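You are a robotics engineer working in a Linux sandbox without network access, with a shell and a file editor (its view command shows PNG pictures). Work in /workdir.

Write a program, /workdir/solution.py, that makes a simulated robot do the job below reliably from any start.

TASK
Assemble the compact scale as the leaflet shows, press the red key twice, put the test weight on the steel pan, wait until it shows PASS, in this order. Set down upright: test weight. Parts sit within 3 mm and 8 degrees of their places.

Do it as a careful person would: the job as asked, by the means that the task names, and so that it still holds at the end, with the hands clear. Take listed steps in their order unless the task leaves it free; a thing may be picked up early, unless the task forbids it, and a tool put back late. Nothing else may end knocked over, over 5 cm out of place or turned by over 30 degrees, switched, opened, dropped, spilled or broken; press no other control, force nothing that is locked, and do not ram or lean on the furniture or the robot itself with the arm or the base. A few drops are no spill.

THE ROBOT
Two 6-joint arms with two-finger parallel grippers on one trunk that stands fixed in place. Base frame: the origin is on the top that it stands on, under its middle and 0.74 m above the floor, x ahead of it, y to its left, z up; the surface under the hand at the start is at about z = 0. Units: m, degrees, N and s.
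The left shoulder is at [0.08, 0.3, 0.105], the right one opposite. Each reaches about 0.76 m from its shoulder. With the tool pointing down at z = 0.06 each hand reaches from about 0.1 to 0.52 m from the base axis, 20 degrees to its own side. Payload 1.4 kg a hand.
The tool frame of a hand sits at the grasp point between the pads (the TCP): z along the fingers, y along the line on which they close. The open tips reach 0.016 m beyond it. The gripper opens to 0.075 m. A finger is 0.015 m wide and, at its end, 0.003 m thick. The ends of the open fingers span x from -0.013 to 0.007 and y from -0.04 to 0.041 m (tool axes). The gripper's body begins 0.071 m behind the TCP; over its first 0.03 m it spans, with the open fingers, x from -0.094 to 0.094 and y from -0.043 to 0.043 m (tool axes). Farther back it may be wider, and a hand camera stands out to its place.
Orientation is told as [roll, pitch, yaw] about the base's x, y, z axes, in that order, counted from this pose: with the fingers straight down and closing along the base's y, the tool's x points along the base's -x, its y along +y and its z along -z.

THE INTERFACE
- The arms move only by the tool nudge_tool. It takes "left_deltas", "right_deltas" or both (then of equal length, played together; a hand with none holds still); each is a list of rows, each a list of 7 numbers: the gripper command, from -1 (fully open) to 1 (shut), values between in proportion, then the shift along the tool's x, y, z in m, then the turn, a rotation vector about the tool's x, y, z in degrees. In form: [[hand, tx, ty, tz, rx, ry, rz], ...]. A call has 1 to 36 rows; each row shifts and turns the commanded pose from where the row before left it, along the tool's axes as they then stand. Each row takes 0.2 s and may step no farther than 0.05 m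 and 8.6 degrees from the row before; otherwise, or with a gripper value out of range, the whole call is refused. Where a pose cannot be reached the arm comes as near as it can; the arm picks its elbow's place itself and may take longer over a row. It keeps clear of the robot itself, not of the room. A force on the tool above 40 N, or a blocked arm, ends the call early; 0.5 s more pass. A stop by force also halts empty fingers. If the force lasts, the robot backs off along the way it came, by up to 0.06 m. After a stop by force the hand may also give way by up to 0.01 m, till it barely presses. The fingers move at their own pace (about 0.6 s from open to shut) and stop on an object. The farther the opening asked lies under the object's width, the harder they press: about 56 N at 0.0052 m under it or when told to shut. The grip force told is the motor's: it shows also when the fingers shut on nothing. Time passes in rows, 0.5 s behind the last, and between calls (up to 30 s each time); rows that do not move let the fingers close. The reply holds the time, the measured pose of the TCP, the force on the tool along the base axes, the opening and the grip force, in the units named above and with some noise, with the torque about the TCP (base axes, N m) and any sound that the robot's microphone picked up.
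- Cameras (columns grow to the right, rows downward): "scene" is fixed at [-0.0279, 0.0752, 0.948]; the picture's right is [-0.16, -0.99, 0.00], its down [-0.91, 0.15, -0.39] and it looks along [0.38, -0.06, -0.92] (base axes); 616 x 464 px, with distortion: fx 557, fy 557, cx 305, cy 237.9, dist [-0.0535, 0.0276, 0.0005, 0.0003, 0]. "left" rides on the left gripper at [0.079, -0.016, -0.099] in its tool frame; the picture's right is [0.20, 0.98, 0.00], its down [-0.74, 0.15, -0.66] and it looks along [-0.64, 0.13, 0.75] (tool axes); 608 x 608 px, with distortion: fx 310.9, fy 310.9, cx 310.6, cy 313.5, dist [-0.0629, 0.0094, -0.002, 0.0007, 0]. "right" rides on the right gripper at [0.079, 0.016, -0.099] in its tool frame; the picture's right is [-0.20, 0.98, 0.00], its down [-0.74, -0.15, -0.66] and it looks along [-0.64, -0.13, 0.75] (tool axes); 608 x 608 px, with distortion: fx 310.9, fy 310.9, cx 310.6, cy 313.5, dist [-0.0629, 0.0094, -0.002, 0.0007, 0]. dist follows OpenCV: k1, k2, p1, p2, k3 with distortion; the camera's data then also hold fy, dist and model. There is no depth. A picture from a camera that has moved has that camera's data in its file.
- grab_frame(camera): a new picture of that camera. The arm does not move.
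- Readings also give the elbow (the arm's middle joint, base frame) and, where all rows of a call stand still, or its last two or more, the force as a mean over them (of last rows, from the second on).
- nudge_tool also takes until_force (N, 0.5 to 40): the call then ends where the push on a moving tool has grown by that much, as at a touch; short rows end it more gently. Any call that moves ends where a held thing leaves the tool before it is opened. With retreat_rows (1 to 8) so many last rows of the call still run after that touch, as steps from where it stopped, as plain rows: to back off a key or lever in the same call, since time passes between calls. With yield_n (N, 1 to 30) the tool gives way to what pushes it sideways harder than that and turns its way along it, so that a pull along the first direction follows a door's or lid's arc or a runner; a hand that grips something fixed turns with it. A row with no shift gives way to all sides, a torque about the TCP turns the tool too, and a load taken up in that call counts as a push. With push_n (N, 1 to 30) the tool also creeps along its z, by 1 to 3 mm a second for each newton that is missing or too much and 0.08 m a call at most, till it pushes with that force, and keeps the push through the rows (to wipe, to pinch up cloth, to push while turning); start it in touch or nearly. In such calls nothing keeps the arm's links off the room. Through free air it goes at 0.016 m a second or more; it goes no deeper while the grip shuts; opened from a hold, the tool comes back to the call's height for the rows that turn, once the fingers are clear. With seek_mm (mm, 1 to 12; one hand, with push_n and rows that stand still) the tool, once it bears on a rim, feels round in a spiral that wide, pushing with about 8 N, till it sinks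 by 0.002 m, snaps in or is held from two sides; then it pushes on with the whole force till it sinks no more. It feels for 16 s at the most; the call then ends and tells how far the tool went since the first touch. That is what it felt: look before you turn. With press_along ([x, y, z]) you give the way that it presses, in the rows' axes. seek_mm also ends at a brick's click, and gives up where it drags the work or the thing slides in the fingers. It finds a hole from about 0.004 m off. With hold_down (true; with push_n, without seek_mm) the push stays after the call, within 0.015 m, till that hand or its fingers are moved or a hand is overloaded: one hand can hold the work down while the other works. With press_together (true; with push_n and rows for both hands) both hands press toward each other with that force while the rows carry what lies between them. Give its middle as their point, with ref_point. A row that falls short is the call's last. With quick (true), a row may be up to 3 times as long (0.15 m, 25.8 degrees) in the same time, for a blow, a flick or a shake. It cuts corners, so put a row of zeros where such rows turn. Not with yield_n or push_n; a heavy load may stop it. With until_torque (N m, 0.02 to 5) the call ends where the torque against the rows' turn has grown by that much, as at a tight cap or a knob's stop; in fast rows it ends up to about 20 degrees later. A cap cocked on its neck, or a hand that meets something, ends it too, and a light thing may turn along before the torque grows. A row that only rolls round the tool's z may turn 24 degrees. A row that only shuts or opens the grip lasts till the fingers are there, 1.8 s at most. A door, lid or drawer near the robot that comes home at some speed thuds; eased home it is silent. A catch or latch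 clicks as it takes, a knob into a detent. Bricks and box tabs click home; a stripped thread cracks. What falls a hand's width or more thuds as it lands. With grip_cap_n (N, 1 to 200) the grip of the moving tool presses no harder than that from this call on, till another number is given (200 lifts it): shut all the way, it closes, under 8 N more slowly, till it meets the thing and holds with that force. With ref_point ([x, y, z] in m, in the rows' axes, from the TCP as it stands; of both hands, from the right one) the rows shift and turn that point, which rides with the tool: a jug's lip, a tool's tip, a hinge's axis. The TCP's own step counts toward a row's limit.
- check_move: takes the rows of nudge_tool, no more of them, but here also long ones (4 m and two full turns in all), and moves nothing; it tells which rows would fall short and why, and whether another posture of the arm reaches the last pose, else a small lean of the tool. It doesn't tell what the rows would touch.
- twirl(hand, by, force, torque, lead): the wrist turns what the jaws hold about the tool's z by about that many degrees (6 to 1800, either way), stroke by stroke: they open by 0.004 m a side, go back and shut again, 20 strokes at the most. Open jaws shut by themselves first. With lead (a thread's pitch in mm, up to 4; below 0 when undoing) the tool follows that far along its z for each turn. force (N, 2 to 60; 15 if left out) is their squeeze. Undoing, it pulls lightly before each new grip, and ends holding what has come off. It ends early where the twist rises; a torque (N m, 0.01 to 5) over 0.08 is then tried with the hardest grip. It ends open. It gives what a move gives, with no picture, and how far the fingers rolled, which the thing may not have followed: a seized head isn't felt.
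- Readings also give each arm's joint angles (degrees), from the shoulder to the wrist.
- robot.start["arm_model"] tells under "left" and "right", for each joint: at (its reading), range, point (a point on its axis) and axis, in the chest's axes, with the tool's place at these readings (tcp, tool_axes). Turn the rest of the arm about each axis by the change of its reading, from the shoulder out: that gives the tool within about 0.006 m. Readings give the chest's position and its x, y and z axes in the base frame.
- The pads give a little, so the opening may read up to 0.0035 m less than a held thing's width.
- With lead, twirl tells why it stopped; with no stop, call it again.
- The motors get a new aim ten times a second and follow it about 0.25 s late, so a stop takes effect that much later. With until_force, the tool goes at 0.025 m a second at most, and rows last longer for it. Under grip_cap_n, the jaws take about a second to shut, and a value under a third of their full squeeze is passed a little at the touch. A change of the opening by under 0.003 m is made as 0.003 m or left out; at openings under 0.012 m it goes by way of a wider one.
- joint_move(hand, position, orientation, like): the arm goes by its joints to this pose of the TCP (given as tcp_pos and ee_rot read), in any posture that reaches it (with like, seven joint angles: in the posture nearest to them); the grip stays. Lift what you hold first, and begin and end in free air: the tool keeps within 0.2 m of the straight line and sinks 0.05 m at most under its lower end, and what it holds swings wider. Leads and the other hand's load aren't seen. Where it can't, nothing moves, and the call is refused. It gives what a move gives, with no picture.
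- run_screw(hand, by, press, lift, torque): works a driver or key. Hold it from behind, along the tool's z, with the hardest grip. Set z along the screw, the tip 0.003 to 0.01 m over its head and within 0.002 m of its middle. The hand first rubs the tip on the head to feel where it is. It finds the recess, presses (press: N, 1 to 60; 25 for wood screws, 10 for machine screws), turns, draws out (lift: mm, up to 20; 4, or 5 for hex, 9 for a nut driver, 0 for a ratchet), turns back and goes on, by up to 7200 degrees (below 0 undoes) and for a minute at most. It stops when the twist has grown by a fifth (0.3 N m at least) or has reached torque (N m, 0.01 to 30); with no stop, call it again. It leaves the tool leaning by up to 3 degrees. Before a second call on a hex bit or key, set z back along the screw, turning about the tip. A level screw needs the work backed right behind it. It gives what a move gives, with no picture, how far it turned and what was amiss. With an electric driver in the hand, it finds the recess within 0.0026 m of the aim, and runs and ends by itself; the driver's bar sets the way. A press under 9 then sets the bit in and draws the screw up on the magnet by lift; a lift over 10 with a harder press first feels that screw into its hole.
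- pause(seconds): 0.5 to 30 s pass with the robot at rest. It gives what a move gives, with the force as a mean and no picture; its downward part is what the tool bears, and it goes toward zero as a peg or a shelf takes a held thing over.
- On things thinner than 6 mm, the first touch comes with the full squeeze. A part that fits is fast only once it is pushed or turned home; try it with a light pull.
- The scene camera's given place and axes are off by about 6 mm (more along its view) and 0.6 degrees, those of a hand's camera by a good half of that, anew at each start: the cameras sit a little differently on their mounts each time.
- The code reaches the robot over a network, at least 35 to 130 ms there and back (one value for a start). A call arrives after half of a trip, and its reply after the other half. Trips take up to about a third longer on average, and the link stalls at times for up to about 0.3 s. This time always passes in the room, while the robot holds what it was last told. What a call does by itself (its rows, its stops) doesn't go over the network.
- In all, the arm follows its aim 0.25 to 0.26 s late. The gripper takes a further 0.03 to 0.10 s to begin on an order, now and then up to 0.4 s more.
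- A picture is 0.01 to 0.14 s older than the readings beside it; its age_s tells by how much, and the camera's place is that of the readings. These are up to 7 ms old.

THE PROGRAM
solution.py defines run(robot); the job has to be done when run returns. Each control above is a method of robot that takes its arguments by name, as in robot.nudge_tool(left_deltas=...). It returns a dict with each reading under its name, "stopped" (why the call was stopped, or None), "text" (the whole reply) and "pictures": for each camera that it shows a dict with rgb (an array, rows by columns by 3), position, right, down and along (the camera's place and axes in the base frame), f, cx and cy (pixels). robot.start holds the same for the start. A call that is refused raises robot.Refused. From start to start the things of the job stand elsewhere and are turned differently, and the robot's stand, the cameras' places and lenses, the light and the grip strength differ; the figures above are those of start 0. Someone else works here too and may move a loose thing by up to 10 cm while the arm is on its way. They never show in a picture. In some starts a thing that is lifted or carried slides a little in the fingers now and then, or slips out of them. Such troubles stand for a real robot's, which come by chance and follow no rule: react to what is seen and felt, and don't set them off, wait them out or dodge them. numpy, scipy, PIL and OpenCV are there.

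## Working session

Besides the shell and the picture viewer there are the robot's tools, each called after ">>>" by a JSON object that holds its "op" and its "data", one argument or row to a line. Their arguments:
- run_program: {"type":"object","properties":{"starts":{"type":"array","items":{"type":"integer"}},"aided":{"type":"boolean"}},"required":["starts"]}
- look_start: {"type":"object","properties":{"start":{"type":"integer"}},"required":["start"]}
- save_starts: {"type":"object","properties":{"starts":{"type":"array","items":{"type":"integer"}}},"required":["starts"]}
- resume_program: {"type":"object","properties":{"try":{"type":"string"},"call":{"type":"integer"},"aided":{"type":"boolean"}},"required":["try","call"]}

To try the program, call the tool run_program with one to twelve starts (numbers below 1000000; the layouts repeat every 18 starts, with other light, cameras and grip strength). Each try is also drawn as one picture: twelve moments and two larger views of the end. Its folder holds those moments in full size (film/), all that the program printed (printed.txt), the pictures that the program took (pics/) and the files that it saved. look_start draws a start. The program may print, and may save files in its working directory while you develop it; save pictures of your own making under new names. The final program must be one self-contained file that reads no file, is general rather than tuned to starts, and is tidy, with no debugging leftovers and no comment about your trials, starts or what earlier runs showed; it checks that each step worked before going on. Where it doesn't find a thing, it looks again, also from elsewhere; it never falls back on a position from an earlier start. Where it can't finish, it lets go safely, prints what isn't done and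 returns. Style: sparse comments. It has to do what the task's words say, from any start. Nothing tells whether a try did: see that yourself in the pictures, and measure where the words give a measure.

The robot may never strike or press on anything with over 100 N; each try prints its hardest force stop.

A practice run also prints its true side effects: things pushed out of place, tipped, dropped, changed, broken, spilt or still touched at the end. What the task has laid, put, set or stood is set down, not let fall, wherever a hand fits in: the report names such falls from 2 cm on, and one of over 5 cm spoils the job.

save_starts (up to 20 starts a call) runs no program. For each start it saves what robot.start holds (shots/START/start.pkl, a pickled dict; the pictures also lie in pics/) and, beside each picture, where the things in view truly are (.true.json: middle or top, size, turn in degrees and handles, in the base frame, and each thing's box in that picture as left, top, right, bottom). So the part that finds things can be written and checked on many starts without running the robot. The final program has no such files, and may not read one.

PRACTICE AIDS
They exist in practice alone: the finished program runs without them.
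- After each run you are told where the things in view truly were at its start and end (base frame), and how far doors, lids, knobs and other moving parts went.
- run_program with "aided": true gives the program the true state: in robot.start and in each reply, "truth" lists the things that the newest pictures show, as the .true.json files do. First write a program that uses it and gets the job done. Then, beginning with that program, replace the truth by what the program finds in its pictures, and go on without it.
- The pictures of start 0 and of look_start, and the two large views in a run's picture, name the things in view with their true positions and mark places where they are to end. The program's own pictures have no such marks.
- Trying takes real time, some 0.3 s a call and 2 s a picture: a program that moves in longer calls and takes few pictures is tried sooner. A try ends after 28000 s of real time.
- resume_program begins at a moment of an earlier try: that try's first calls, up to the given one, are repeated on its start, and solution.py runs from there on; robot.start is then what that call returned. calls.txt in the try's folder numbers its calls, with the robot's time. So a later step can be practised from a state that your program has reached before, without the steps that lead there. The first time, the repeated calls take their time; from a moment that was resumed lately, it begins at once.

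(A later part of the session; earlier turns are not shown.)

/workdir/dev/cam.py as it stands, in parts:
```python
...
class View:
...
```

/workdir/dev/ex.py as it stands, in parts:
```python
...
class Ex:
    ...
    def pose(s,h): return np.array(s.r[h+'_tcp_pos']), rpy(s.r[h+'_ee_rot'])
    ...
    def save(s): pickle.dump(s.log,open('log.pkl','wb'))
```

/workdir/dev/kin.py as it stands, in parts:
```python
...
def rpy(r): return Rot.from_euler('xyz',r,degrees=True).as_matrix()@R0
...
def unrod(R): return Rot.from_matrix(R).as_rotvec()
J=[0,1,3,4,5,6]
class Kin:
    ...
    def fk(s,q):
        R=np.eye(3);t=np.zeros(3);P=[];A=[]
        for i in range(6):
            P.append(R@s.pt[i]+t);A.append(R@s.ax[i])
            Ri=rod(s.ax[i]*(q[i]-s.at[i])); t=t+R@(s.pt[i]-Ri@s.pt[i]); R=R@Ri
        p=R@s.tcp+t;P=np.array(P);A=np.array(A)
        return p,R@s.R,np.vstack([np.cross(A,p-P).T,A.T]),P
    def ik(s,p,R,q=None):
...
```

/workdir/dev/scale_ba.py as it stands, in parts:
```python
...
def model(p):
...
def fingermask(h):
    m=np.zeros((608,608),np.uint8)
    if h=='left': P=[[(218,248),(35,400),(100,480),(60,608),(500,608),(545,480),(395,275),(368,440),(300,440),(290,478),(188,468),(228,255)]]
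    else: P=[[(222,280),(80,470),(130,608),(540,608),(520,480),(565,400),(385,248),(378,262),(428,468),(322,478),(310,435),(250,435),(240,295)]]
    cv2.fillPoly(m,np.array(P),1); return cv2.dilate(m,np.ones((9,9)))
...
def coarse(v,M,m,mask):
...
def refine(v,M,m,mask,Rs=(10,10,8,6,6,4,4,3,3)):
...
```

```bash
cd /workdir; grep -n -v '^left_\|^right_\|^chest' runs/005_start1/printed.txt | cut -c1-170 | head -118 | cut -d: -f2- | sed 's/  */ /g'
```

```text
l [0.36 0.25 0.12] err [-0.8 0.7 -1.2] [-0.1 0.4 0.1] dq [-0.21 0.12 0.14 0.07 -0.2 -0.05] [1.8, 0.0, 0.7] None 1.4
l [0.3 0. 0.1] err [-3.7 1.1 0.6] [ 0.1 -0.1 -0.1] dq [ 0.35 -0.71 0.83 -0.07 0.19 0.21] [-2.3, 3.6, -1.6] None 3.6
l [0.3 0. 0.08] err [-2.1 -0.1 3.3] [-0.4 -0.3 -0.1] dq [ 0.22 -0.8 0.39 -0.04 -0.02 0.16] [1.1, -1.0, 1.2] None 4.4
axis 0
l [0.3015 0. 0.08 ] err [-3.2 -0.2 1. ] [ 0. -0.1 -0. ] dq [ 0.4 -0.51 0.47 0.01 0.14 0.36] [-1.2, 1.5, -0.2] None 5.2
l [0.303 0. 0.08 ] err [-2. -0.7 1.1] [-0.1 -0.2 0.1] dq [ 0.32 -0.39 0.29 -0.07 0.15 0.37] [-4.1, 3.2, -2.0] None 6.1
l [0.3045 0. 0.08 ] err [-2.5 -0.4 1.4] [-0.1 -0.2 0.1] dq [ 0.34 -0.53 0.42 -0.06 0.15 0.39] [-3.7, 4.1, -1.8] None 7.1
l [0.306 0. 0.08 ] err [-1.4 -0.7 1.1] [-0.2 -0.3 0.2] dq [ 0.26 -0.44 0.38 -0.25 0.16 0.39] [-1.9, 3.0, -0.5] None 8.0
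l [0.3075 0. 0.08 ] err [-1.1 -0.5 0.8] [-0.2 -0.3 0.2] dq [ 0.2 -0.42 0.42 -0.31 0.15 0.34] [-4.7, 4.2, -1.8] None 8.8
l [0.306 0. 0.08 ] err [ 0.4 -1.2 1.4] [-0.2 -0.4 0.1] dq [ 0.15 -0.14 -0.13 -0.11 0.19 0.17] [0.1, -0.2, 0.2] None 9.7
l [0.3045 0. 0.08 ] err [ 1. -0.8 0.6] [-0.1 -0.3 0.1] dq [ 0.04 0.04 -0.21 -0.07 0.17 0.08] [1.1, -1.7, 0.6] None 10.6
l [0.303 0. 0.08 ] err [ 0. 0.5 -1.7] [ 0.2 0. -0. ] dq [ 0.01 0.14 0.16 -0.11 0.14 -0.02] [1.0, -1.1, 0.2] None 11.5
l [0.3015 0. 0.08 ] err [ 0.4 -0. -1.3] [ 0.2 0. -0. ] dq [ 0.02 0.27 -0.12 0.03 0.14 -0.01] [0.9, -0.8, 0.3] None 12.3
l [0.3 0. 0.08] err [-0.8 1. -1.7] [ 0.2 0.1 -0.1] dq [ 0.01 0.02 0.35 -0.1 0.05 -0.1 ] [3.5, -2.8, 0.7] None 13.2
l [0.2985 0. 0.08 ] err [-0.6 -0.4 -1.8] [ 0.3 0.2 -0.1] dq [ 0.13 0.41 -0.18 0.18 0.07 0.03] [0.9, -2.3, 0.3] None 14.1
l [0.297 0. 0.08 ] err [ 0.1 -0.2 -1.6] [ 0.3 0.2 -0.1] dq [ 0.04 0.48 -0.33 0.25 0.05 -0.06] [1.1, -0.5, 0.1] None 15.0
l [0.2955 0. 0.08 ] err [-0.6 1.4 -2. ] [ 0.3 0.2 -0.1] dq [-0.05 0.12 0.26 0.02 0.04 -0.15] [-0.6, 0.1, -0.5] None 15.8
l [0.294 0. 0.08 ] err [-0.4 1.2 -1.1] [ 0.2 0.2 -0.1] dq [-0.08 0.1 0.11 0.13 -0.04 -0.18] [3.2, -3.4, 0.3] None 16.7
l [0.2925 0. 0.08 ] err [-0.7 0.5 -0.6] [ 0.2 0.2 -0. ] dq [ 0.02 0.14 -0.06 0.26 -0. 0.02] [1.2, -2.2, -0.2] None 17.6
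l [0.294 0. 0.08 ] err [-1.8 0.8 -0.8] [ 0.2 0.2 -0. ] dq [ 0.11 -0.08 0.27 0.13 0.01 0.11] [1.0, -0.2, -0.3] None 18.5
l [0.2955 0. 0.08 ] err [-2.5 1.1 -0.3] [0.1 0.1 0.1] dq [ 0.16 -0.39 0.6 -0.02 0.04 0.24] [-1.0, 0.8, -0.3] None 19.4
l [0.297 0. 0.08 ] err [-2.3 0.4 1. ] [-0.1 -0.1 0.1] dq [ 0.21 -0.54 0.52 -0.08 0.06 0.27] [-1.3, 0.4, -1.3] None 20.3
l [0.2985 0. 0.08 ] err [-1.8 0.3 0.4] [-0.1 -0.1 0.2] dq [ 0.17 -0.45 0.53 -0.19 0.07 0.33] [-4.7, 4.1, -2.1] None 21.2
l [0.3 0. 0.08] err [-1.3 -0.1 1.4] [-0.2 -0.3 0.2] dq [ 0.19 -0.53 0.42 -0.2 0.15 0.32] [-0.4, 0.6, -0.5] None 22.1
axis 1
l [0.3 0.0015 0.08 ] err [-0.5 -0.6 1.6] [-0.2 -0.3 0.2] dq [ 0.15 -0.33 0.09 -0.07 0.14 0.29] [-1.2, 0.8, -0.5] None 23.0
l [0.3 0.003 0.08 ] err [-0.7 -1.6 1.2] [-0.2 -0.2 0.2] dq [ 0.25 -0.12 -0.09 -0.02 0.08 0.39] [0.2, -0.8, 1.3] None 23.9
l [0.3 0.0045 0.08 ] err [-0.9 -0.3 -1.1] [0.2 0. 0.1] dq [0.19 0.1 0.09 0. 0.19 0.26] [1.5, -1.5, 0.4] None 24.8
l [0.3 0.006 0.08 ] err [-1.3 -0.7 -1.4] [0.2 0.1 0.1] dq [0.25 0.17 0.06 0.02 0.13 0.33] [2.0, -2.7, 0.8] None 25.6
l [0.3 0.0075 0.08 ] err [-0.3 -1.3 -1.1] [0.2 0. 0.2] dq [ 0.23 0.34 -0.24 0.09 0.22 0.4 ] [1.2, -1.2, 0.1] None 26.5
l [0.3 0.006 0.08 ] err [-0.4 -0.2 -1.3] [0.2 0. 0.1] dq [ 0.13 0.17 0.04 -0.02 0.18 0.2 ] [0.8, -1.5, 0.2] None 27.4
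l [0.3 0.0045 0.08 ] err [-0.6 1.1 -1.3] [0.2 0. 0.1] dq [ 0.01 -0.07 0.37 -0.11 0.16 0.08] [-0.5, -1.6, -0.4] None 28.3
l [0.3 0.003 0.08 ] err [-0.2 1.6 -0.5] [ 0.1 -0.1 -0. ] dq [-0.08 -0.23 0.41 -0.13 0.13 -0.12] [-1.9, 2.1, -0.7] None 29.2
l [0.3 0.0015 0.08 ] err [0.3 0.8 1.1] [-0.2 -0.3 -0. ] dq [-0.08 -0.39 0.29 -0.21 0.06 -0.14] [-0.4, 1.1, -0.5] None 30.1
l [0.3 0. 0.08] err [-0.8 0.6 0.9] [-0.2 -0.3 -0. ] dq [ 0.06 -0.52 0.53 -0.31 0.09 0. ] [-2.1, 1.4, 0.8] None 30.9
l [ 0.3 -0.0015 0.08 ] err [0.2 0.8 0.5] [-0.2 -0.3 -0. ] dq [-0.07 -0.39 0.44 -0.35 0.07 -0.12] [-1.1, 1.4, -0.8] None 31.8
l [ 0.3 -0.003 0.08 ] err [0.1 0.8 0. ] [-0.3 -0.3 -0.1] dq [-0.08 -0.46 0.66 -0.57 -0. -0.14] [0.2, 1.2, -0.5] None 32.7
l [ 0.3 -0.0045 0.08 ] err [0.5 0.4 0.4] [-0.3 -0.3 -0.1] dq [-0.09 -0.34 0.41 -0.44 -0. -0.14] [-0.6, 2.4, -1.5] None 33.5
l [ 0.3 -0.006 0.08 ] err [-0.2 0.6 0.8] [-0.3 -0.3 -0.1] dq [-0.03 -0.5 0.53 -0.41 0.01 -0.09] [-2.9, 3.3, -1.7] None 34.4
l [ 0.3 -0.0075 0.08 ] err [-0.3 1.3 0.8] [-0.4 -0.3 -0.1] dq [-0.12 -0.69 0.83 -0.58 -0.08 -0.17] [-1.4, 0.7, -0.1] None 35.3
l [ 0.3 -0.006 0.08 ] err [-0.1 0.1 0.9] [-0.4 -0.3 -0.1] dq [-0.02 -0.47 0.48 -0.46 -0.06 -0.08] [-0.5, 0.6, -0.6] None 36.2
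l [ 0.3 -0.0045 0.08 ] err [ 0.3 -0.6 0.6] [-0.3 -0.3 0. ] dq [ 0.04 -0.23 0.2 -0.35 0.04 0.08] [0.2, 0.1, 0.2] None 37.0
l [ 0.3 -0.003 0.08 ] err [-0.3 -0.4 -1.1] [0. 0. 0.1] dq [ 0.08 0.08 0.14 -0.17 0.03 0.15] [1.3, -1.3, 0.2] None 37.9
l [ 0.3 -0.0015 0.08 ] err [-0.6 -0.8 -1.3] [0. 0. 0.1] dq [ 0.15 0.1 0.15 -0.21 0.04 0.22] [1.7, -2.3, 0.4] None 38.8
l [ 0.3 -0. 0.08] err [-1.7 -1.2 -1.8] [0.1 0.1 0.1] dq [ 0.31 0.14 0.2 -0.16 0.07 0.39] [0.8, -1.7, 1.2] None 39.7
axis 2
l [ 0.3 -0. 0.0815] err [-1.5 -0.8 -2.9] [0.2 0.1 0.1] dq [ 0.27 0.2 0.36 -0.31 0.13 0.36] [-1.8, 1.3, -1.8] None 40.5
l [ 0.3 -0. 0.083] err [-1.4 -0.1 -3.4] [0.2 0.2 0.1] dq [ 0.16 0.18 0.52 -0.37 0.04 0.25] [-0.7, 0.1, -1.4] None 41.4
l [ 0.3 -0. 0.0845] err [-1.6 -0.4 -4.4] [0.2 0.2 0.1] dq [ 0.21 0.21 0.69 -0.58 0.05 0.31] [-0.1, 0.1, -0.2] None 42.3
l [ 0.3 -0. 0.086] err [-1.1 -0.5 -3.5] [0.2 0.1 0.2] dq [ 0.2 0.2 0.49 -0.44 0.14 0.38] [-1.4, 0.7, -2.5] None 43.2
l [ 0.3 -0. 0.0875] err [-1.2 -0.8 -3.7] [0.2 0.2 0.1] dq [ 0.21 0.32 0.39 -0.38 0.05 0.3 ] [-1.6, -0.1, -0.8] None 44.0
l [ 0.3 -0. 0.086] err [-1.2 -0.8 -2.3] [0.2 0.2 0.1] dq [ 0.21 0.29 0.11 -0.07 0.05 0.3 ] [0.8, -0.5, -0.3] None 44.9
l [ 0.3 -0. 0.0845] err [-1.2 -0.8 -0.8] [0.2 0.1 0.1] dq [ 0.24 0.19 -0.11 0.17 0.13 0.32] [0.8, -1.6, 0.3] None 45.8
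l [ 0.3 -0. 0.083] err [-0.5 -0.6 -0.4] [0.1 0. 0.1] dq [ 0.15 0.13 -0.1 0.09 0.11 0.22] [1.3, -1.1, 0.6] None 46.7
l [ 0.3 -0. 0.0815] err [-0.8 -0.6 0. ] [0.1 0. 0.1] dq [ 0.18 0.07 -0.12 0.16 0.12 0.25] [0.0, -0.4, 0.4] None 47.5
l [ 0.3 -0. 0.08] err [-1.3 0.3 -0.7] [0.2 0.2 0.1] dq [0.11 0.06 0.06 0.21 0.03 0.2 ] [0.4, -1.1, 0.1] None 48.4
l [ 0.3 -0. 0.0785] err [-1.4 0.3 -0.4] [0.2 0.2 0.1] dq [0.12 0.04 0.02 0.26 0.03 0.21] [1.9, -1.9, 0.3] None 49.3
l [ 0.3 -0. 0.077] err [-1. -0.3 0.7] [0.1 0. 0.1] dq [ 0.17 -0.03 -0.14 0.28 0.12 0.24] [1.2, -1.0, -0.1] None 50.2
l [ 0.3 -0. 0.0755] err [-0.5 -0.5 1.1] [0. 0. 0.1] dq [ 0.11 0.01 -0.26 0.3 0.04 0.18] [1.2, -0.8, 0.5] None 51.0
l [ 0.3 -0. 0.074] err [-2.3 -0.5 -0.1] [ 0.2 0.1 -0. ] dq [ 0.33 -0.03 0.04 0.24 0.12 0.31] [-3.0, 1.8, 0.5] None 51.9
l [ 0.3 -0. 0.0725] err [-0.7 -0.1 1.4] [ 0. -0.1 0.2] dq [ 0.12 -0.18 -0.08 0.23 0.13 0.28] [1.6, -2.8, 0.9] None 52.8
l [ 0.3 -0. 0.074] err [-1. -0.2 -0.1] [0. 0. 0.1] dq [ 0.13 -0.09 0.14 -0.01 0.04 0.2 ] [-0.5, -0.9, -1.1] None 53.7
l [ 0.3 -0. 0.0755] err [-0.8 -0.2 -1.5] [ 0. -0.1 0.1] dq [ 0.14 -0.08 0.44 -0.39 0.11 0.2 ] [-0.4, -0.4, -0.8] None 54.6
l [ 0.3 -0. 0.077] err [-1.6 -0.1 -2.7] [0.1 0. 0.1] dq [ 0.22 -0.06 0.68 -0.51 0.12 0.29] [-1.0, 0.6, -1.6] None 55.5
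l [ 0.3 -0. 0.0785] err [-1.4 0. -3.5] [0.1 0.1 0.1] dq [ 0.15 0.04 0.73 -0.59 0.04 0.24] [-1.3, 1.6, -0.6] None 56.4
l [ 0.3 -0. 0.08] err [-0.9 -0.7 -2.1] [0. 0. 0.1] dq [ 0.17 0.06 0.39 -0.41 0.05 0.24] [0.4, -0.4, -1.1] None 57.2
grip -0.5 0.0561 0.1 58.5
grip 0 0.0381 0.0 59.5
grip 0.5 0.0189 0.0 60.6
grip 0.8 0.0081 0.1 61.8
grip 1 0.0 42.5 62.7
grip -1 0.075 0.1 64.0
l [0.3 0.25 0.12] err [ 1.4 -0.1 -0.3] [-0.1 -0.3 0.1] dq [-0.09 -0.01 0.08 -0.4 -0.08 0.02] [2.5, -0.2, 0.8] None 66.3
r [ 0.3 -0.05 0.12] err [-1. 1.4 -0.6] [-0.3 0.3 0.3] dq [ 0.31 0.51 -0.53 0.48 0.06 0.01] [-1.7, -2.8, -1.5] None 68.4
r [0.3 0. 0.08] err [ 0.1 -1.7 1.5] [0.1 0.1 0.1] dq [-0.24 -0.23 -0. 0.28 -0.2 -0.35] [0.0, -0.3, 2.0] None 69.4
grip -0.5 0.0561 0.1 70.5
grip 0 0.0381 0.0 71.6
grip 0.5 0.0189 0.1 72.7
grip 0.8 0.0081 0.1 73.7
grip 1 0.0 42.4 74.6
grip -1 0.075 0.0 75.9
r [ 0.3 -0.25 0.13] err [ 2.3 1.1 -1.2] [ 0.1 0.1 -0.1] dq [ 0.05 0.58 -0.25 -0.27 -0.12 0.17] [2.1, 1.2, 1.1] None 78.2
dust seal 74
l [0.186 0.159 0.12 ] err [ 0.6 -3.2 -0.8] [-0.4 -0.1 0.1] dq [ 0.27 0.34 -0.1 -0.54 -0.17 0.39] [0.2, 0.3, -0.9] None 80.5
l [0.1813 0.1448 0.058 ] err [0.4 1. 0.4] [0.1 0.1 0.1] dq [-0.23 -0.04 -0.04 0.22 0. -0.11] [-0.8, 3.2, -1.4] None 83.3
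l [0.196 0.1478 0.058 ] err [-2.2 2. -0.6] [ 0.3 0.1 -0.7] dq [ 0.27 -0.32 0.5 0.12 0.1 -0.42] [-2.8, 2.7, -1.4] None 86.2
l [0.2007 0.1621 0.058 ] err [ 0.2 -0.8 -0.5] [-0.2 -0.2 -0.5] dq [ 0.2 -0.05 0.12 -0.36 0.01 -0.29] [2.9, -2.5, 0.6] None 89.1
l [0.186 0.159 0.12 ] err [ 0.6 -0.8 -2.1] [-0.2 0.2 0.2] dq [-0.24 0.22 0.31 -0.53 -0.3 -0.02] [-0.3, 0.1, -0.9] None 92.0
steel pan 77
r [ 0.363 -0.123 0.12 ] err [-1.2 1.5 -1.2] [ 0.4 -0.2 -0.6] dq [ 0.16 -0.49 0.93 -0.84 -0.13 0.74] [-0.8, -0.6, 1.7] None 93.8
r [ 0.376 -0.1304 0.058 ] err [-0. 0.4 2.7] [ 0. -0.1 0.3] dq [ 0.09 -0.16 -0.4 0.42 0.02 -0.22] [1.9, 0.7, 0.9] None 96.6
r [ 0.376 -0.1154 0.058 ] err [ 0.3 -0.3 1.2] [ 0.1 -0.4 -0.4] dq [-0.06 -0.4 0.28 -0.28 0.1 0.33] [4.8, 2.3, 2.4] None 99.6
r [ 0.3629 -0.108 0.058 ] err [-0.3 -0.6 -1.3] [-0.2 0.2 -0.5] dq [-0.06 0.25 -0.03 0.06 0.03 0.43] [1.9, 1.0, 0.8] None 102.5
r [ 0.363 -0.123 0.12 ] err [-0.5 0.9 -2.5] [-0.3 0.4 0. ] dq [ 0.16 0.48 -0.06 0.08 0.01 0.15] [-1.8, -1.4, -1.3] None 105.4
pan guard 80
r [ 0.334 -0.227 0.12 ] err [-0.8 0.8 1.3] [-0.1 0.2 0.1] dq [ 0.24 0.06 -0.34 0.49 0.11 0.16] [5.0, 0.5, 1.8] None 106.8
r [ 0.3446 -0.2376 0.058 ] err [0. 0.9 2. ] [-0.1 -0.2 0.5] dq [ 0.26 -0.22 -0.24 0.25 0.09 -0.23] [-1.8, 0.4, 0.3] None 109.6
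r [ 0.3485 -0.2231 0.058 ] err [-0.6 -1.2 0.5] [ 0.1 -0.4 -0.6] dq [-0.24 -0.58 0.57 -0.39 0. 0.38] [-1.0, -1.0, -0.4] None 112.4
r [ 0.3379 -0.2125 0.058 ] err [ 0.1 -1.5 -1.1] [-0. 0.2 -0.7] dq [-0.34 0.24 -0.02 -0.01 -0.05 0.38] [4.4, 2.0, 0.6] None 115.3
r [ 0.334 -0.227 0.12 ] err [-0.1 1.3 -3.1] [-0. 0.1 0.3] dq [ 0.26 0.16 0.53 -0.59 -0. -0.02] [-3.9, 0.7, -1.8] None 118.2
penlight battery 83
l [0.323 0.24 0.12 ] err [-2.6 0.6 -1.5] [0.3 0. 0.1] dq [ 0.16 -0.48 0.87 -0.29 0.32 0.21] [-4.1, 0.7, -3.0] None 120.0
l [0.3274 0.2257 0.058 ] err [1.2 0.9 1.9] [-0.3 -0.1 0.2] dq [-0.39 -0.12 -0.36 0.29 -0.23 -0.24] [1.5, -1.0, 1.0] None 122.8
l [0.3376 0.2367 0.058 ] err [-1.3 0. -0.7] [-0.1 -0.2 -0.5] dq [ 0.07 -0.42 0.66 -0.44 -0.1 -0.48] [-1.0, -0.2, -0.3] None 125.6
l [0.3332 0.251 0.058 ] err [ 0.2 -1.5 -1.2] [-0. 0.3 -0.4] dq [ 0.31 0.44 -0.2 0.04 -0.03 -0.14] [3.9, -0.6, 1.0] None 128.5
l [0.323 0.24 0.12 ] err [ 1. 0.2 -1.3] [-0.1 0.1 0. ] dq [-0.14 0.3 -0.02 -0.18 -0.11 -0.09] [-1.8, 0.4, -1.7] None 131.4
penlight battery 86
l [0.192 0.256 0.12 ] err [3.7 0.7 2.1] [-0.3 -0.1 0. ] dq [-0.82 0.6 -0.84 0.04 -0.27 -0.78] [2.4, -1.3, 1.2] None 133.0
l [0.195 0.2413 0.058 ] err [-0.3 -0.5 1. ] [-0.3 -0.2 0.2] dq [ 0.02 -0.33 -0.08 0.12 -0.13 0.26] [-0.1, 0.4, 1.1] None 135.8
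l [0.2062 0.2513 0.058 ] err [-10.1 -1.5 -1.3] [ 0.1 0.5 -27.2] dq [ 7.61 -2.36 2.07 0.83 -0.02 -19.55] [-0.8, 0.6, -0.4] None 137.8
l [0.2032 0.266 0.058 ] err [ -7.1 -16.2 -1.3] [ -0.3 0.6 -87.2] dq [ 24.4 3.05 -1.62 -0.86 -0.12 -62.77] [-0.2, -0.2, -1.1] None 138.8
l [0.192 0.256 0.12 ] err [-3.5 4.8 -1.3] [ 0.1 0.2 -87.1] dq [ 10.97 -5.82 3.26 6.5 -4.69 -76.06] [1.1, 0.6, -2.4] None 141.8
battery cover 89
l [0.388 0.117 0.12 ] err [-326.9 -58.8 2.6] [ 0.2 -0.2 -87.1] dq [ 58.99 -28.39 27.33 3.26 -9.07 -26.69] [0.3, -2.6, 1.2] None 143.8
l [0.3882 0.102 0.058 ] err [-336.2 -44.4 24.5] [ -3.7 5.9 -64.5] dq [ 59.24 -33.24 27.67 4.7 -7.7 -3.45] [0.3, -0.2, 0.0] None 146.0
l [0.4011 0.1097 0.058 ] err [-339.6 -51. 20.2] [ -1. -2.8 -94.6] dq [ 61.17 -34.84 33.75 1.13 -7.17 -32.8 ] [0.0, 0.4, -0.6] None 147.9
l [0.4009 0.1247 0.058 ] err [-339.4 -66. 20.2] [ 5.6 -22.7 -151.4] dq [ 69. -29.68 25.43 4.21 -5.66 -85.17] [-0.8, 0.6, -0.4] None 148.7
l [0.388 0.117 0.12 ] err [-325.7 -31.4 15.3] [ 5.5 -22.8 -150.9] dq [ 62.71 -40.66 33.15 12.67 -11.72 -90.81] [-0.5, -0.4, -0.9] None 151.6
```

```bash
cd /workdir/dev; cat > an1.py <<'EOF'
from scale_ba import *
from kin import *
np.set_printoptions(suppress=True,linewidth=200)
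par=pickle.load(open('ba0.pkl','rb'))[0]; m=model(par)
L=pickle.load(open('../runs/005_start1/log.pkl','rb'))[:61]
st=pickle.load(open('../shots/0/start.pkl','rb')); K=Kin(st['arm_model']['left'],np.array(st['chest position']))
S=T(t=[0.318,0.002,0]); mk=fingermask('left'); E=None; rows=[];X=[];Y=[]
for l in L:
    v=View(l[1]); M=coarse(v,inv(v.pose)@S,m,mk) if E is None else inv(v.pose@E)@S
    M=refine(v,M,m,mk) if E is None else refine(v,M,m,mk,(4,3,3,2,2))
    E=inv(v.pose)@S@inv(M)
    tool=T(rpy(l[2]['left_ee_rot']),l[2]['left_tcp_pos']); 
    if not rows: C=inv(v.pose)@tool
    tr=S@inv(M)@C; rd=v.pose@C
    rows.append(np.r_[(tr[:3,3]-rd[:3,3])*1e3,np.degrees(unrod(tr[:3,:3]@rd[:3,:3].T)),np.degrees(K.ik(tr[:3,3],tr[:3,:3])-K.ik(rd[:3,3],rd[:3,:3]))])
    q=K.ik(rd[:3,3],rd[:3,:3]); J=K.fk(q)[2]
    X.append(K.ik(*l[4])-q); Y.append(J.T@np.r_[l[2]['left_ft_force'],l[2]['left_moment']])
rows=np.array(rows); print(rows.mean(0).round(2)); print((rows-rows.mean(0)).round(2)[::3]); print(rows.std(0).round(2))
X=np.array(X);Y=np.array(Y)
for j in range(6): print(j,np.polyfit(X[:,j],Y[:,j],1).round(2),np.corrcoef(X[:,j],Y[:,j])[0,1].round(2))
EOF
python3 an1.py
```

```text
[ 1.01  6.16 -0.13  1.67  1.61  1.09 -0.76  1.21 -1.74  2.84  0.06  0.33]
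[[-0.28  0.02  0.47  0.04 -0.03 -0.03  0.05 -0.05 -0.04  0.1   0.04  0.01]
 [-0.24  0.17 -0.01 -0.05  0.01 -0.   -0.   -0.08  0.11 -0.06 -0.03  0.  ]
 [-0.05 -0.15  0.11 -0.01  0.01 -0.02  0.03  0.04 -0.11  0.07  0.01  0.  ]
 [ 0.66  0.65 -0.05 -0.01  0.01  0.14 -0.14  0.    0.01 -0.    0.    0.  ]
 [ 0.76  0.77 -0.15  0.04  0.02  0.13 -0.16  0.02  0.02  0.01 -0.   -0.03]
 [ 1.02  0.73 -0.02  0.08  0.01  0.13 -0.18  0.06 -0.05  0.06  0.01 -0.06]
 [-0.3  -0.48  0.21  0.01 -0.02 -0.08  0.08  0.01 -0.05  0.03  0.    0.  ]
 [-0.42 -0.52  0.21 -0.02 -0.02 -0.08  0.1  -0.01 -0.04  0.02  0.01  0.02]
 [-0.43 -0.61 -0.06  0.01  0.02 -0.09  0.1   0.07 -0.06  0.01  0.01  0.01]
 [-0.05 -0.02  0.13  0.02  0.02  0.02  0.01  0.02 -0.04  0.04  0.03  0.02]
 [ 0.88  0.66  0.07 -0.03  0.01  0.12 -0.17 -0.   -0.01 -0.   -0.03 -0.05]
 [ 0.83  0.6   0.01 -0.01 -0.02  0.12 -0.14 -0.01 -0.02  0.   -0.01 -0.02]
 [ 0.7   0.65 -0.21  0.02 -0.01  0.1  -0.13 -0.    0.02 -0.01 -0.   -0.03]
 [-0.41 -0.48 -0.21  0.03  0.   -0.09  0.1   0.05 -0.03  0.    0.01  0.01]
 [-0.64 -0.49 -0.3   0.03  0.   -0.06  0.13  0.02  0.04 -0.04  0.03  0.07]
 [-0.27 -0.43 -0.06  0.    0.02 -0.05  0.07  0.06 -0.06  0.02 -0.02  0.02]
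 [-0.4  -0.18  0.17  0.02  0.02 -0.06  0.06  0.   -0.04  0.06 -0.    0.  ]
 [-0.61 -0.15  0.07  0.    0.02 -0.08  0.07 -0.05  0.06  0.   -0.02  0.  ]
 [ 0.4   0.46  0.41  0.02  0.01  0.05 -0.09 -0.02 -0.06  0.1  -0.01 -0.04]
 [-0.29 -0.24 -0.06 -0.01 -0.01 -0.05  0.06 -0.02  0.03 -0.03  0.    0.  ]
 [ 0.02 -0.36 -0.12 -0.04  0.01 -0.01  0.02  0.05 -0.03 -0.03 -0.04  0.01]]
[0.54 0.5  0.18 0.03 0.02 0.08 0.11 0.04 0.05 0.04 0.02 0.03]
0 [-21.65   0.04] -0.23
1 [21.72  0.06] 0.34
2 [-107.15   -0.44] -0.63
3 [67.25 -0.14] 0.48
4 [ 9.32 -0.02] 0.11
5 [-4.65 -0.01] -0.18
```

```bash
cd /workdir/dev; python3 -c "
import pickle,numpy as np,cv2
from PIL import Image
L=pickle.load(open('../runs/005_start1/log.pkl','rb'))
ims=[L[k][1]['rgb'][40:340,150:450] for k in (74,75,77,78,80,81,83,84)]
ims=[cv2.resize(i,None,fx=1.5,fy=1.5,interpolation=cv2.INTER_CUBIC) for i in ims]
Image.fromarray(np.vstack([np.hstack(ims[:4]),np.hstack(ims[4:])])).save('../v/a.png')
ims=[L[k][1]['rgb'][200:560,:] for k in (66,63,65,72,70,71)]
Image.fromarray(np.vstack([np.hstack(ims[:3]),np.hstack(ims[3:])])).point(lambda t:int(255*(t/255)**.6)).save('../v/b.png')
"
```

```text
(no output)
```

View /workdir/v/a.png

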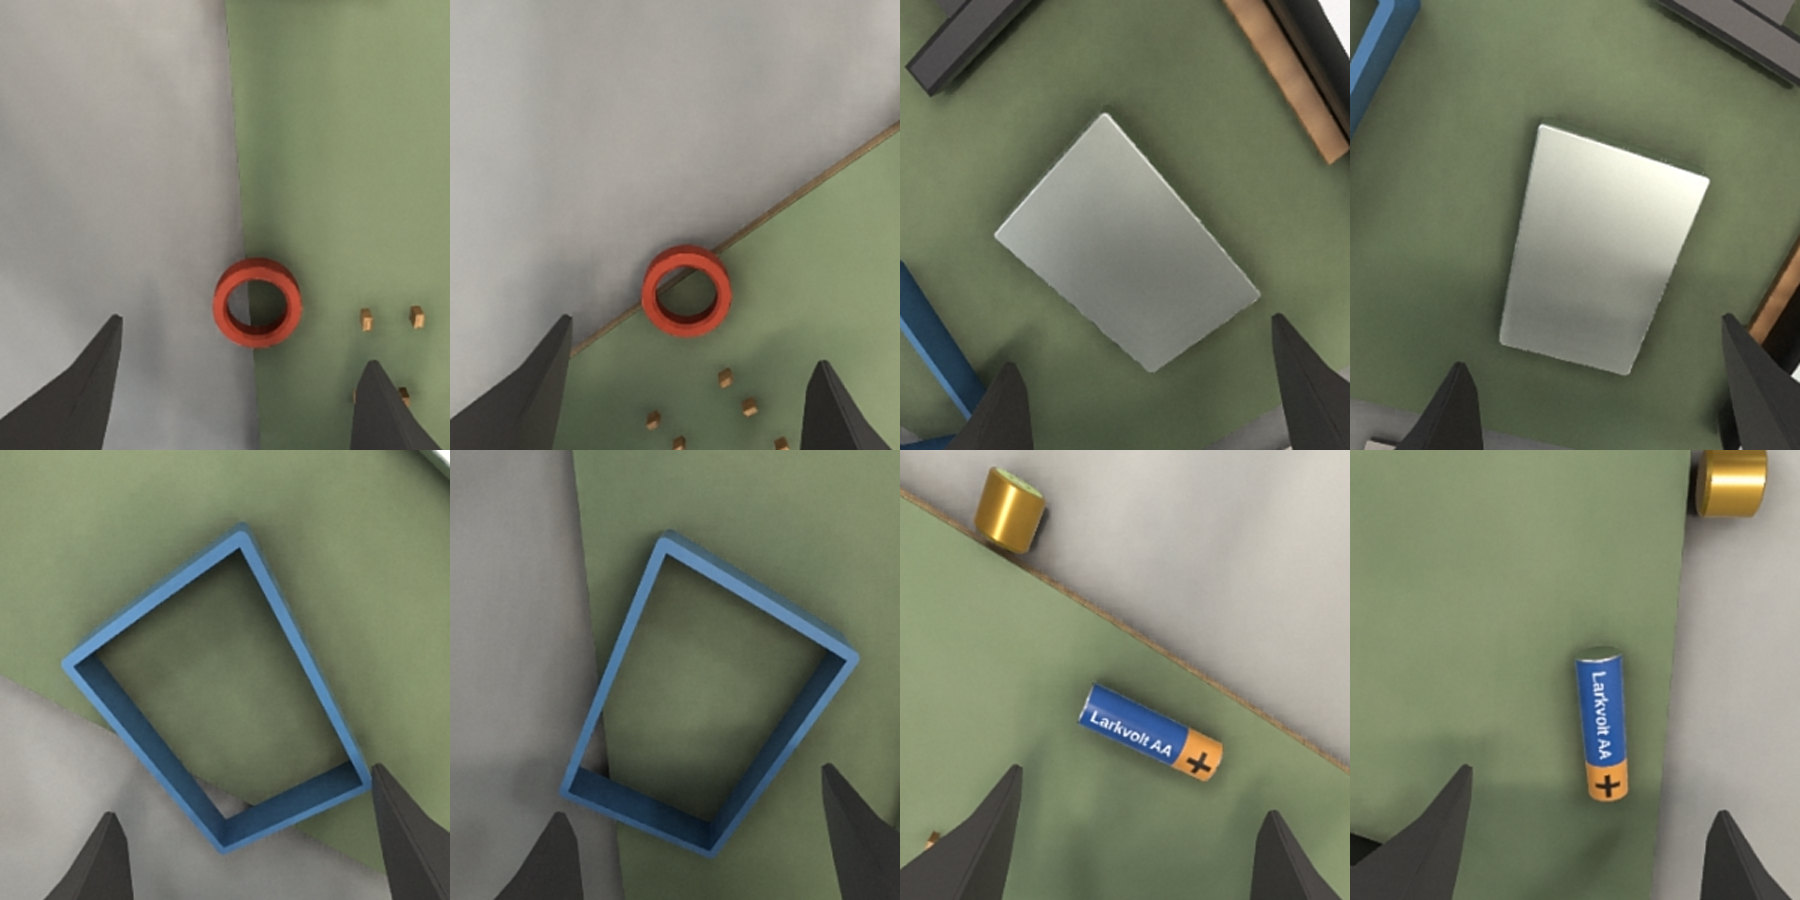

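View /workdir/v/b.png

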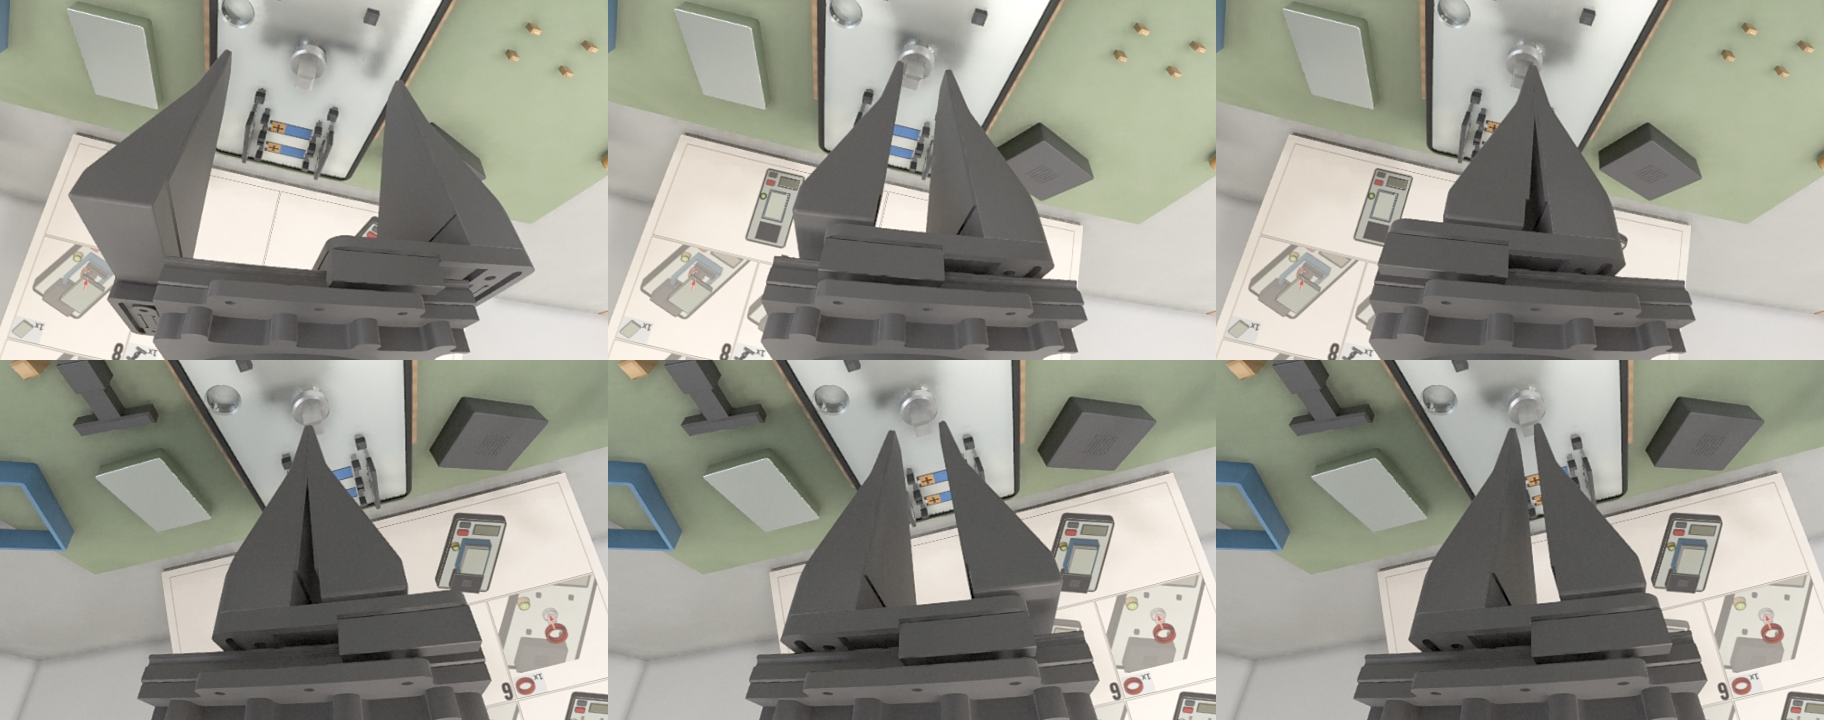

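```bash
mkdir -p /workdir/src; cd /workdir/src; cat > p1_geom.py <<'EOF'
import itertools

import cv2
import numpy as np
from scipy.spatial.transform import Rotation

MM = 1e-3
DEG = np.pi / 180
X, Y, Z = np.eye(3)
DOWN = np.diag([-1.0, 1.0, -1.0])
SIDES = ("left", "right")


class Failed(Exception):
    """A step did not work."""


# ---------------------------------------------------------------- geometry

def rot(vector):
    return cv2.Rodrigues(np.asarray(vector, float))[0]


def rotvec(R):
    return Rotation.from_matrix(R).as_rotvec()


def pose(R=np.eye(3), t=(0, 0, 0)):
    M = np.eye(4)
    M[:3, :3], M[:3, 3] = R, t
    return M


def shift(t):
    return pose(t=t)


def turn(vector):
    return pose(rot(vector))


def inv(M):
    return pose(M[:3, :3].T, -M[:3, :3].T @ M[:3, 3])


def move(M, points):
    return np.asarray(points) @ M[:3, :3].T + M[:3, 3]


def exp(d):
    return pose(rot(d[:3]), d[3:])


def log(M):
    return np.r_[rotvec(M[:3, :3]), M[:3, 3]]


def unit(v):
    return v / (np.linalg.norm(v, axis=-1, keepdims=True) + 1e-12)


def norm(v):
    return np.linalg.norm(v, axis=-1)


def wrap(angle):
    return (angle + np.pi) % (2 * np.pi) - np.pi


def aligning(a, b):
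    """The smallest rotation that takes direction a to direction b."""
    axis = np.cross(a, b)
    return rot(unit(axis) * np.arctan2(norm(axis), a @ b))


def rectangle(x, y, a, b, r=0.0):
    signs = [(1, 1), (-1, 1), (-1, -1), (1, -1)]
    arc = np.linspace(0, np.pi / 2, 5 if r else 1)
    return np.array([[x + sx * (a - r) + r * np.cos(t + k * np.pi / 2),
                      y + sy * (b - r) + r * np.sin(t + k * np.pi / 2)]
                     for k, (sx, sy) in enumerate(signs) for t in arc])


def circle(r, n=36):
    t = np.arange(n) * 2 * np.pi / n
    return r * np.c_[np.cos(t), np.sin(t)]


def solid(outline, *heights):
    """Corners in metres of a prism that is given in millimetres."""
    return np.vstack([np.c_[outline, np.full(len(outline), z)] for z in heights]) * MM


EOF
cat > p2_kin.py <<'EOF'
# ---------------------------------------------------------------- kinematics

class Chain:
    """Closed-form kinematics of one arm. Joint angles are in radians."""

    def __init__(self, model, chest):
        used = [0, 1, 3, 4, 5, 6]
        self.low, self.high = np.array(model["range"])[used].T * DEG
        self.home = np.array(model["at"])[used] * DEG
        self.points = np.array(model["point"])[used] + chest
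        self.axes = unit(np.array(model["axis"])[used])
        self.tool = pose(Rotation.from_matrix(np.array(model["tool_axes"]).T).as_matrix(), model["tcp"] + chest)
        straight = self.home * [0, 1, 1, 1, 0, 0] + [0, 0, 0, 0, np.pi / 2, 0]
        self.tool, self.points, self.axes = self.frames(straight)
        self.home = straight
        self.signs = np.sign([self.axes[0, 2], self.axes[4, 0], self.axes[5, 2]])
        self.hand_length = (self.tool[:3, 3] - self.points[4]) @ self.tool[:3, 2]
        wrist = self.tool[:3, 3] - self.hand_length * self.tool[:3, 2]
        flat = (np.vstack([self.points[:4], wrist]) @ [1, 0, 1j])
        self.shoulder = flat[1] - flat[0].real
        self.links = np.diff(flat[1:])
        self.pitch = np.arctan2(-self.tool[0, 2], -self.tool[2, 2])

    def frames(self, q):
        M, points, axes = np.eye(4), [], []
        for point, axis, angle in zip(self.points, self.axes, q - self.home):
            points.append(move(M, point))
            axes.append(M[:3, :3] @ axis)
            R = rot(axis * angle)
            M = M @ pose(R, point - R @ point)
        return M @ self.tool, np.array(points), np.array(axes)

    def forward(self, q):
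        return self.frames(q)[0]

    def jacobian(self, q):
        """Turn and shift of the tool in base axes for each joint."""
        M, points, axes = self.frames(q)
        return np.vstack([axes.T, np.cross(axes, M[:3, 3] - points).T])

    def solve(self, M):
        """Joint angles for one pose or an array of poses; NaN beyond reach."""
        R = M[..., :3, :3]
        wrist = M[..., :3, 3] - self.hand_length * R[..., 2]
        ground = (wrist - self.points[0]) @ [1, 1j, 0]
        heading = np.angle(ground)
        level = (R[..., 0, :] + 1j * R[..., 1, :]) * np.exp(-1j * heading)[..., None]
        pitch = np.arctan2(-level[..., 2].real, -R[..., 2, 2])
        side = np.arcsin(np.clip(level[..., 2].imag, -1, 1))
        ahead = level.real * np.cos(pitch)[..., None] - R[..., 2, :] * np.sin(pitch)[..., None]
        roll = np.arctan2(-ahead[..., 1], -ahead[..., 0])
        total = pitch - self.pitch
        upper, fore, last = self.links
        reach = np.abs(ground) + 1j * wrist[..., 2] - self.shoulder - last * np.exp(-1j * total)
        cosine = (np.abs(reach) ** 2 - abs(upper) ** 2 - abs(fore) ** 2) / (2 * abs(upper) * abs(fore))
        bend = np.arccos(np.where(np.abs(cosine) < 1, cosine, np.nan))
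        second = bend + np.angle(fore / upper)
        first = np.angle((upper + fore * np.exp(-1j * second)) * np.conj(reach))
        change = [heading * self.signs[0], first, second, total - first - second,
                  side * self.signs[1], roll * self.signs[2]]
        return self.home + np.stack(change, -1)

    def margin(self, q):
        """Distance to the nearest joint limit."""
        return np.nan_to_num(np.minimum(q - self.low, self.high - q).min(-1), nan=-1.0)


EOF
cd ../dev; cat > load.py <<'EOF'
import glob,numpy as np
np.set_printoptions(suppress=True,linewidth=200)
for _f in sorted(glob.glob('/workdir/src/p*.py')):
    exec(compile(open(_f).read(),_f,'exec'))
EOF
python3 -c "
from load import *
import pickle
for i in (0,1,2,3,7):
  st=pickle.load(open(f'../shots/{i}/start.pkl','rb'))
  for h in SIDES:
    K=Chain(st['arm_model'][h],np.array(st['chest position'])); e=[]
    for k in range(100):
        q=np.random.uniform([-60,0,40,-20,40,-110],[60,70,110,85,140,110])*DEG
        e.append((K.solve(K.forward(q))-q)/DEG)
    p=st['pictures'][h]; C=pose(np.array([p['right'],p['down'],p['along']]).T,p['position']); m=st['arm_model'][h]
    Tl=pose(np.array(m['tool_axes']).T,m['tcp']+np.array(st['chest position']))
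    print(h,np.abs(e).max(0).round(2),K.hand_length.round(4),np.abs(K.links).round(4),(log(inv(Tl)@C)/[DEG,DEG,DEG,MM,MM,MM]).round(2),p['cx'],p['cy'],p['dist'])
"
```

```text
left [9.83  nan  nan  nan 9.42 7.45] 0.1664 [0.2641 0.2523 0.0861] [-34.36 -28.05  74.75  78.7  -16.4  -99.76] 310.6 313.5 [-0.0629  0.0094 -0.002   0.0007  0.    ]
right [9.3   nan  nan  nan 9.3  7.71] 0.1663 [0.2641 0.2523 0.0861] [-29.54 -36.32  96.86  78.28  17.1  -99.7 ] 310.6 313.5 [-0.0629  0.0094 -0.002   0.0007  0.    ]
left [9.93  nan  nan  nan 9.9  8.05] 0.1663 [0.2641 0.2523 0.0862] [-34.42 -27.8   74.67  78.78 -16.52 -99.59] 310.6 313.5 [-0.0629  0.0094 -0.002   0.0007  0.    ]
right [7.67  nan  nan  nan 7.04 7.1 ] 0.1662 [0.2641 0.2522 0.0861] [-29.54 -36.07  96.81  78.67  15.83 -99.51] 310.6 313.5 [-0.0629  0.0094 -0.002   0.0007  0.    ]
left [9.1   nan  nan  nan 9.02 8.88] 0.1663 [0.264  0.2523 0.0861] [-34.38 -28.    74.74  79.2  -16.65 -99.75] 310.6 313.5 [-0.0629  0.0094 -0.002   0.0007  0.    ]
right [7.92  nan  nan  nan 6.54 7.88] 0.1663 [0.264  0.2523 0.0861] [-29.54 -36.27  96.87  79.23  15.19 -99.93] 310.6 313.5 [-0.0629  0.0094 -0.002   0.0007  0.    ]
left [10.59   nan   nan   nan  7.38  7.65] 0.1663 [0.2641 0.2522 0.0861] [-34.33 -27.93  74.64  79.24 -16.22 -99.38] 310.6 313.5 [-0.0629  0.0094 -0.002   0.0007  0.    ]
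right [7.81  nan  nan  nan 7.46 7.86] 0.1663 [0.2641 0.2523 0.0861] [-29.48 -36.2   96.76  79.55  16.01 -99.61] 310.6 313.5 [-0.0629  0.0094 -0.002   0.0007  0.    ]
left [8.1   nan  nan  nan 6.69 7.9 ] 0.1663 [0.2641 0.2522 0.0861] [-34.26 -27.94  74.76  79.3  -16.51 -99.61] 310.6 313.5 [-0.0629  0.0094 -0.002   0.0007  0.    ]
right [10.53   nan   nan   nan 10.37  7.35] 0.1663 [0.2641 0.2522 0.0861] [-29.42 -36.25  96.86  78.42  16.26 -99.63] 310.6 313.5 [-0.0629  0.0094 -0.002   0.0007  0.    ]
```

```bash
cd /workdir/src; python3 - <<'EOF'
s=open('p2_kin.py').read()
s=s.replace("""        self.hand_length = (self.tool[:3, 3] - self.points[4]) @ self.tool[:3, 2]
        wrist = self.tool[:3, 3] - self.hand_length * self.tool[:3, 2]
""","""        wrist = self.points[5] + self.axes[5] * ((self.points[4] - self.points[5]) @ self.axes[5])
        self.wrist = move(inv(self.tool), wrist)
""").replace("wrist = M[..., :3, 3] - self.hand_length * R[..., 2]","wrist = M[..., :3, 3] + R @ self.wrist")
open('p2_kin.py','w').write(s)
EOF
cd ../dev; python3 -c "
from load import *
import pickle
for i in (0,1,2,3,7):
  st=pickle.load(open(f'../shots/{i}/start.pkl','rb'))
  for h in SIDES:
    K=Chain(st['arm_model'][h],np.array(st['chest position'])); e=[]
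    for k in range(100):
        q=np.random.uniform([-60,0,40,-20,40,-110],[60,70,110,85,140,110])*DEG
        e.append((K.solve(K.forward(q))-q)/DEG)
    p=st['pictures'][h]; C=pose(np.array([p['right'],p['down'],p['along']]).T,p['position']); m=st['arm_model'][h]
    Tl=pose(Rotation.from_euler('xyz',st[h+'_ee_rot'],degrees=True).as_matrix()@DOWN,st[h+'_tcp_pos'])
    print(h,np.abs(e).max(0).round(2),K.wrist.round(4),(log(inv(Tl)@C)/[DEG,DEG,DEG,MM,MM,MM]).round(2),(K.solve(Tl)/DEG-np.array(st[h+'_joint angles'])[[0,1,3,4,5,6]]).round(2))
"
```

```text
left [0.01 0.02 0.04 0.02 0.01 0.01] [-0.044  -0.0001 -0.1664] [ -34.38  -28.08   74.69   78.76  -16.52 -100.  ] [ 0.02  0.02 -0.01 -0.02 -0.02 -0.08]
right [0.01 0.01 0.02 0.01 0.01 0.01] [-0.044   0.0001 -0.1663] [-29.6  -36.3   96.84  78.67  16.89 -99.96] [ 0.08  0.08 -0.11  0.02 -0.01  0.08]
left [0.01 0.   0.01 0.   0.01 0.01] [-0.0441  0.     -0.1663] [-34.38 -27.85  74.69  79.1  -16.39 -99.49] [-0.01  0.06 -0.14  0.07  0.09  0.09]
right [0.   0.01 0.01 0.02 0.01 0.01] [-0.044   0.0001 -0.1662] [-29.6  -36.08  96.86  79.04  15.83 -99.46] [-0.02  0.13 -0.2   0.06 -0.01 -0.02]
left [0.01 0.02 0.03 0.02 0.01 0.01] [-0.044  -0.0001 -0.1663] [-34.36 -27.95  74.77  79.03 -16.67 -99.7 ] [-0.05 -0.1   0.02 -0.02 -0.    0.05]
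right [0.   0.   0.   0.01 0.01 0.01] [-0.044  -0.     -0.1663] [-29.55 -36.32  96.91  79.37  15.59 -99.98] [-0.06  0.05 -0.1   0.05 -0.01 -0.06]
left [0.01 0.01 0.01 0.01 0.01 0.01] [-0.044   0.     -0.1663] [-34.26 -27.93  74.66  78.98 -16.02 -99.55] [ 0.05 -0.07  0.11 -0.15  0.09  0.05]
right [0.01 0.02 0.04 0.02 0.01 0.01] [-0.044   0.     -0.1663] [-29.5  -36.15  96.73  79.34  15.89 -99.64] [-0.01 -0.04  0.13  0.   -0.01  0.09]
left [0.02 0.01 0.01 0.01 0.01 0.02] [-0.044   0.0001 -0.1663] [-34.23 -27.92  74.79  79.15 -16.59 -99.75] [-0.04 -0.03  0.11 -0.09 -0.01 -0.04]
right [0.01 0.02 0.03 0.01 0.01 0.01] [-0.044   0.     -0.1663] [-29.42 -36.2   96.86  78.38  16.19 -99.87] [ 0.01 -0.02  0.11 -0.1  -0.02  0.01]
```

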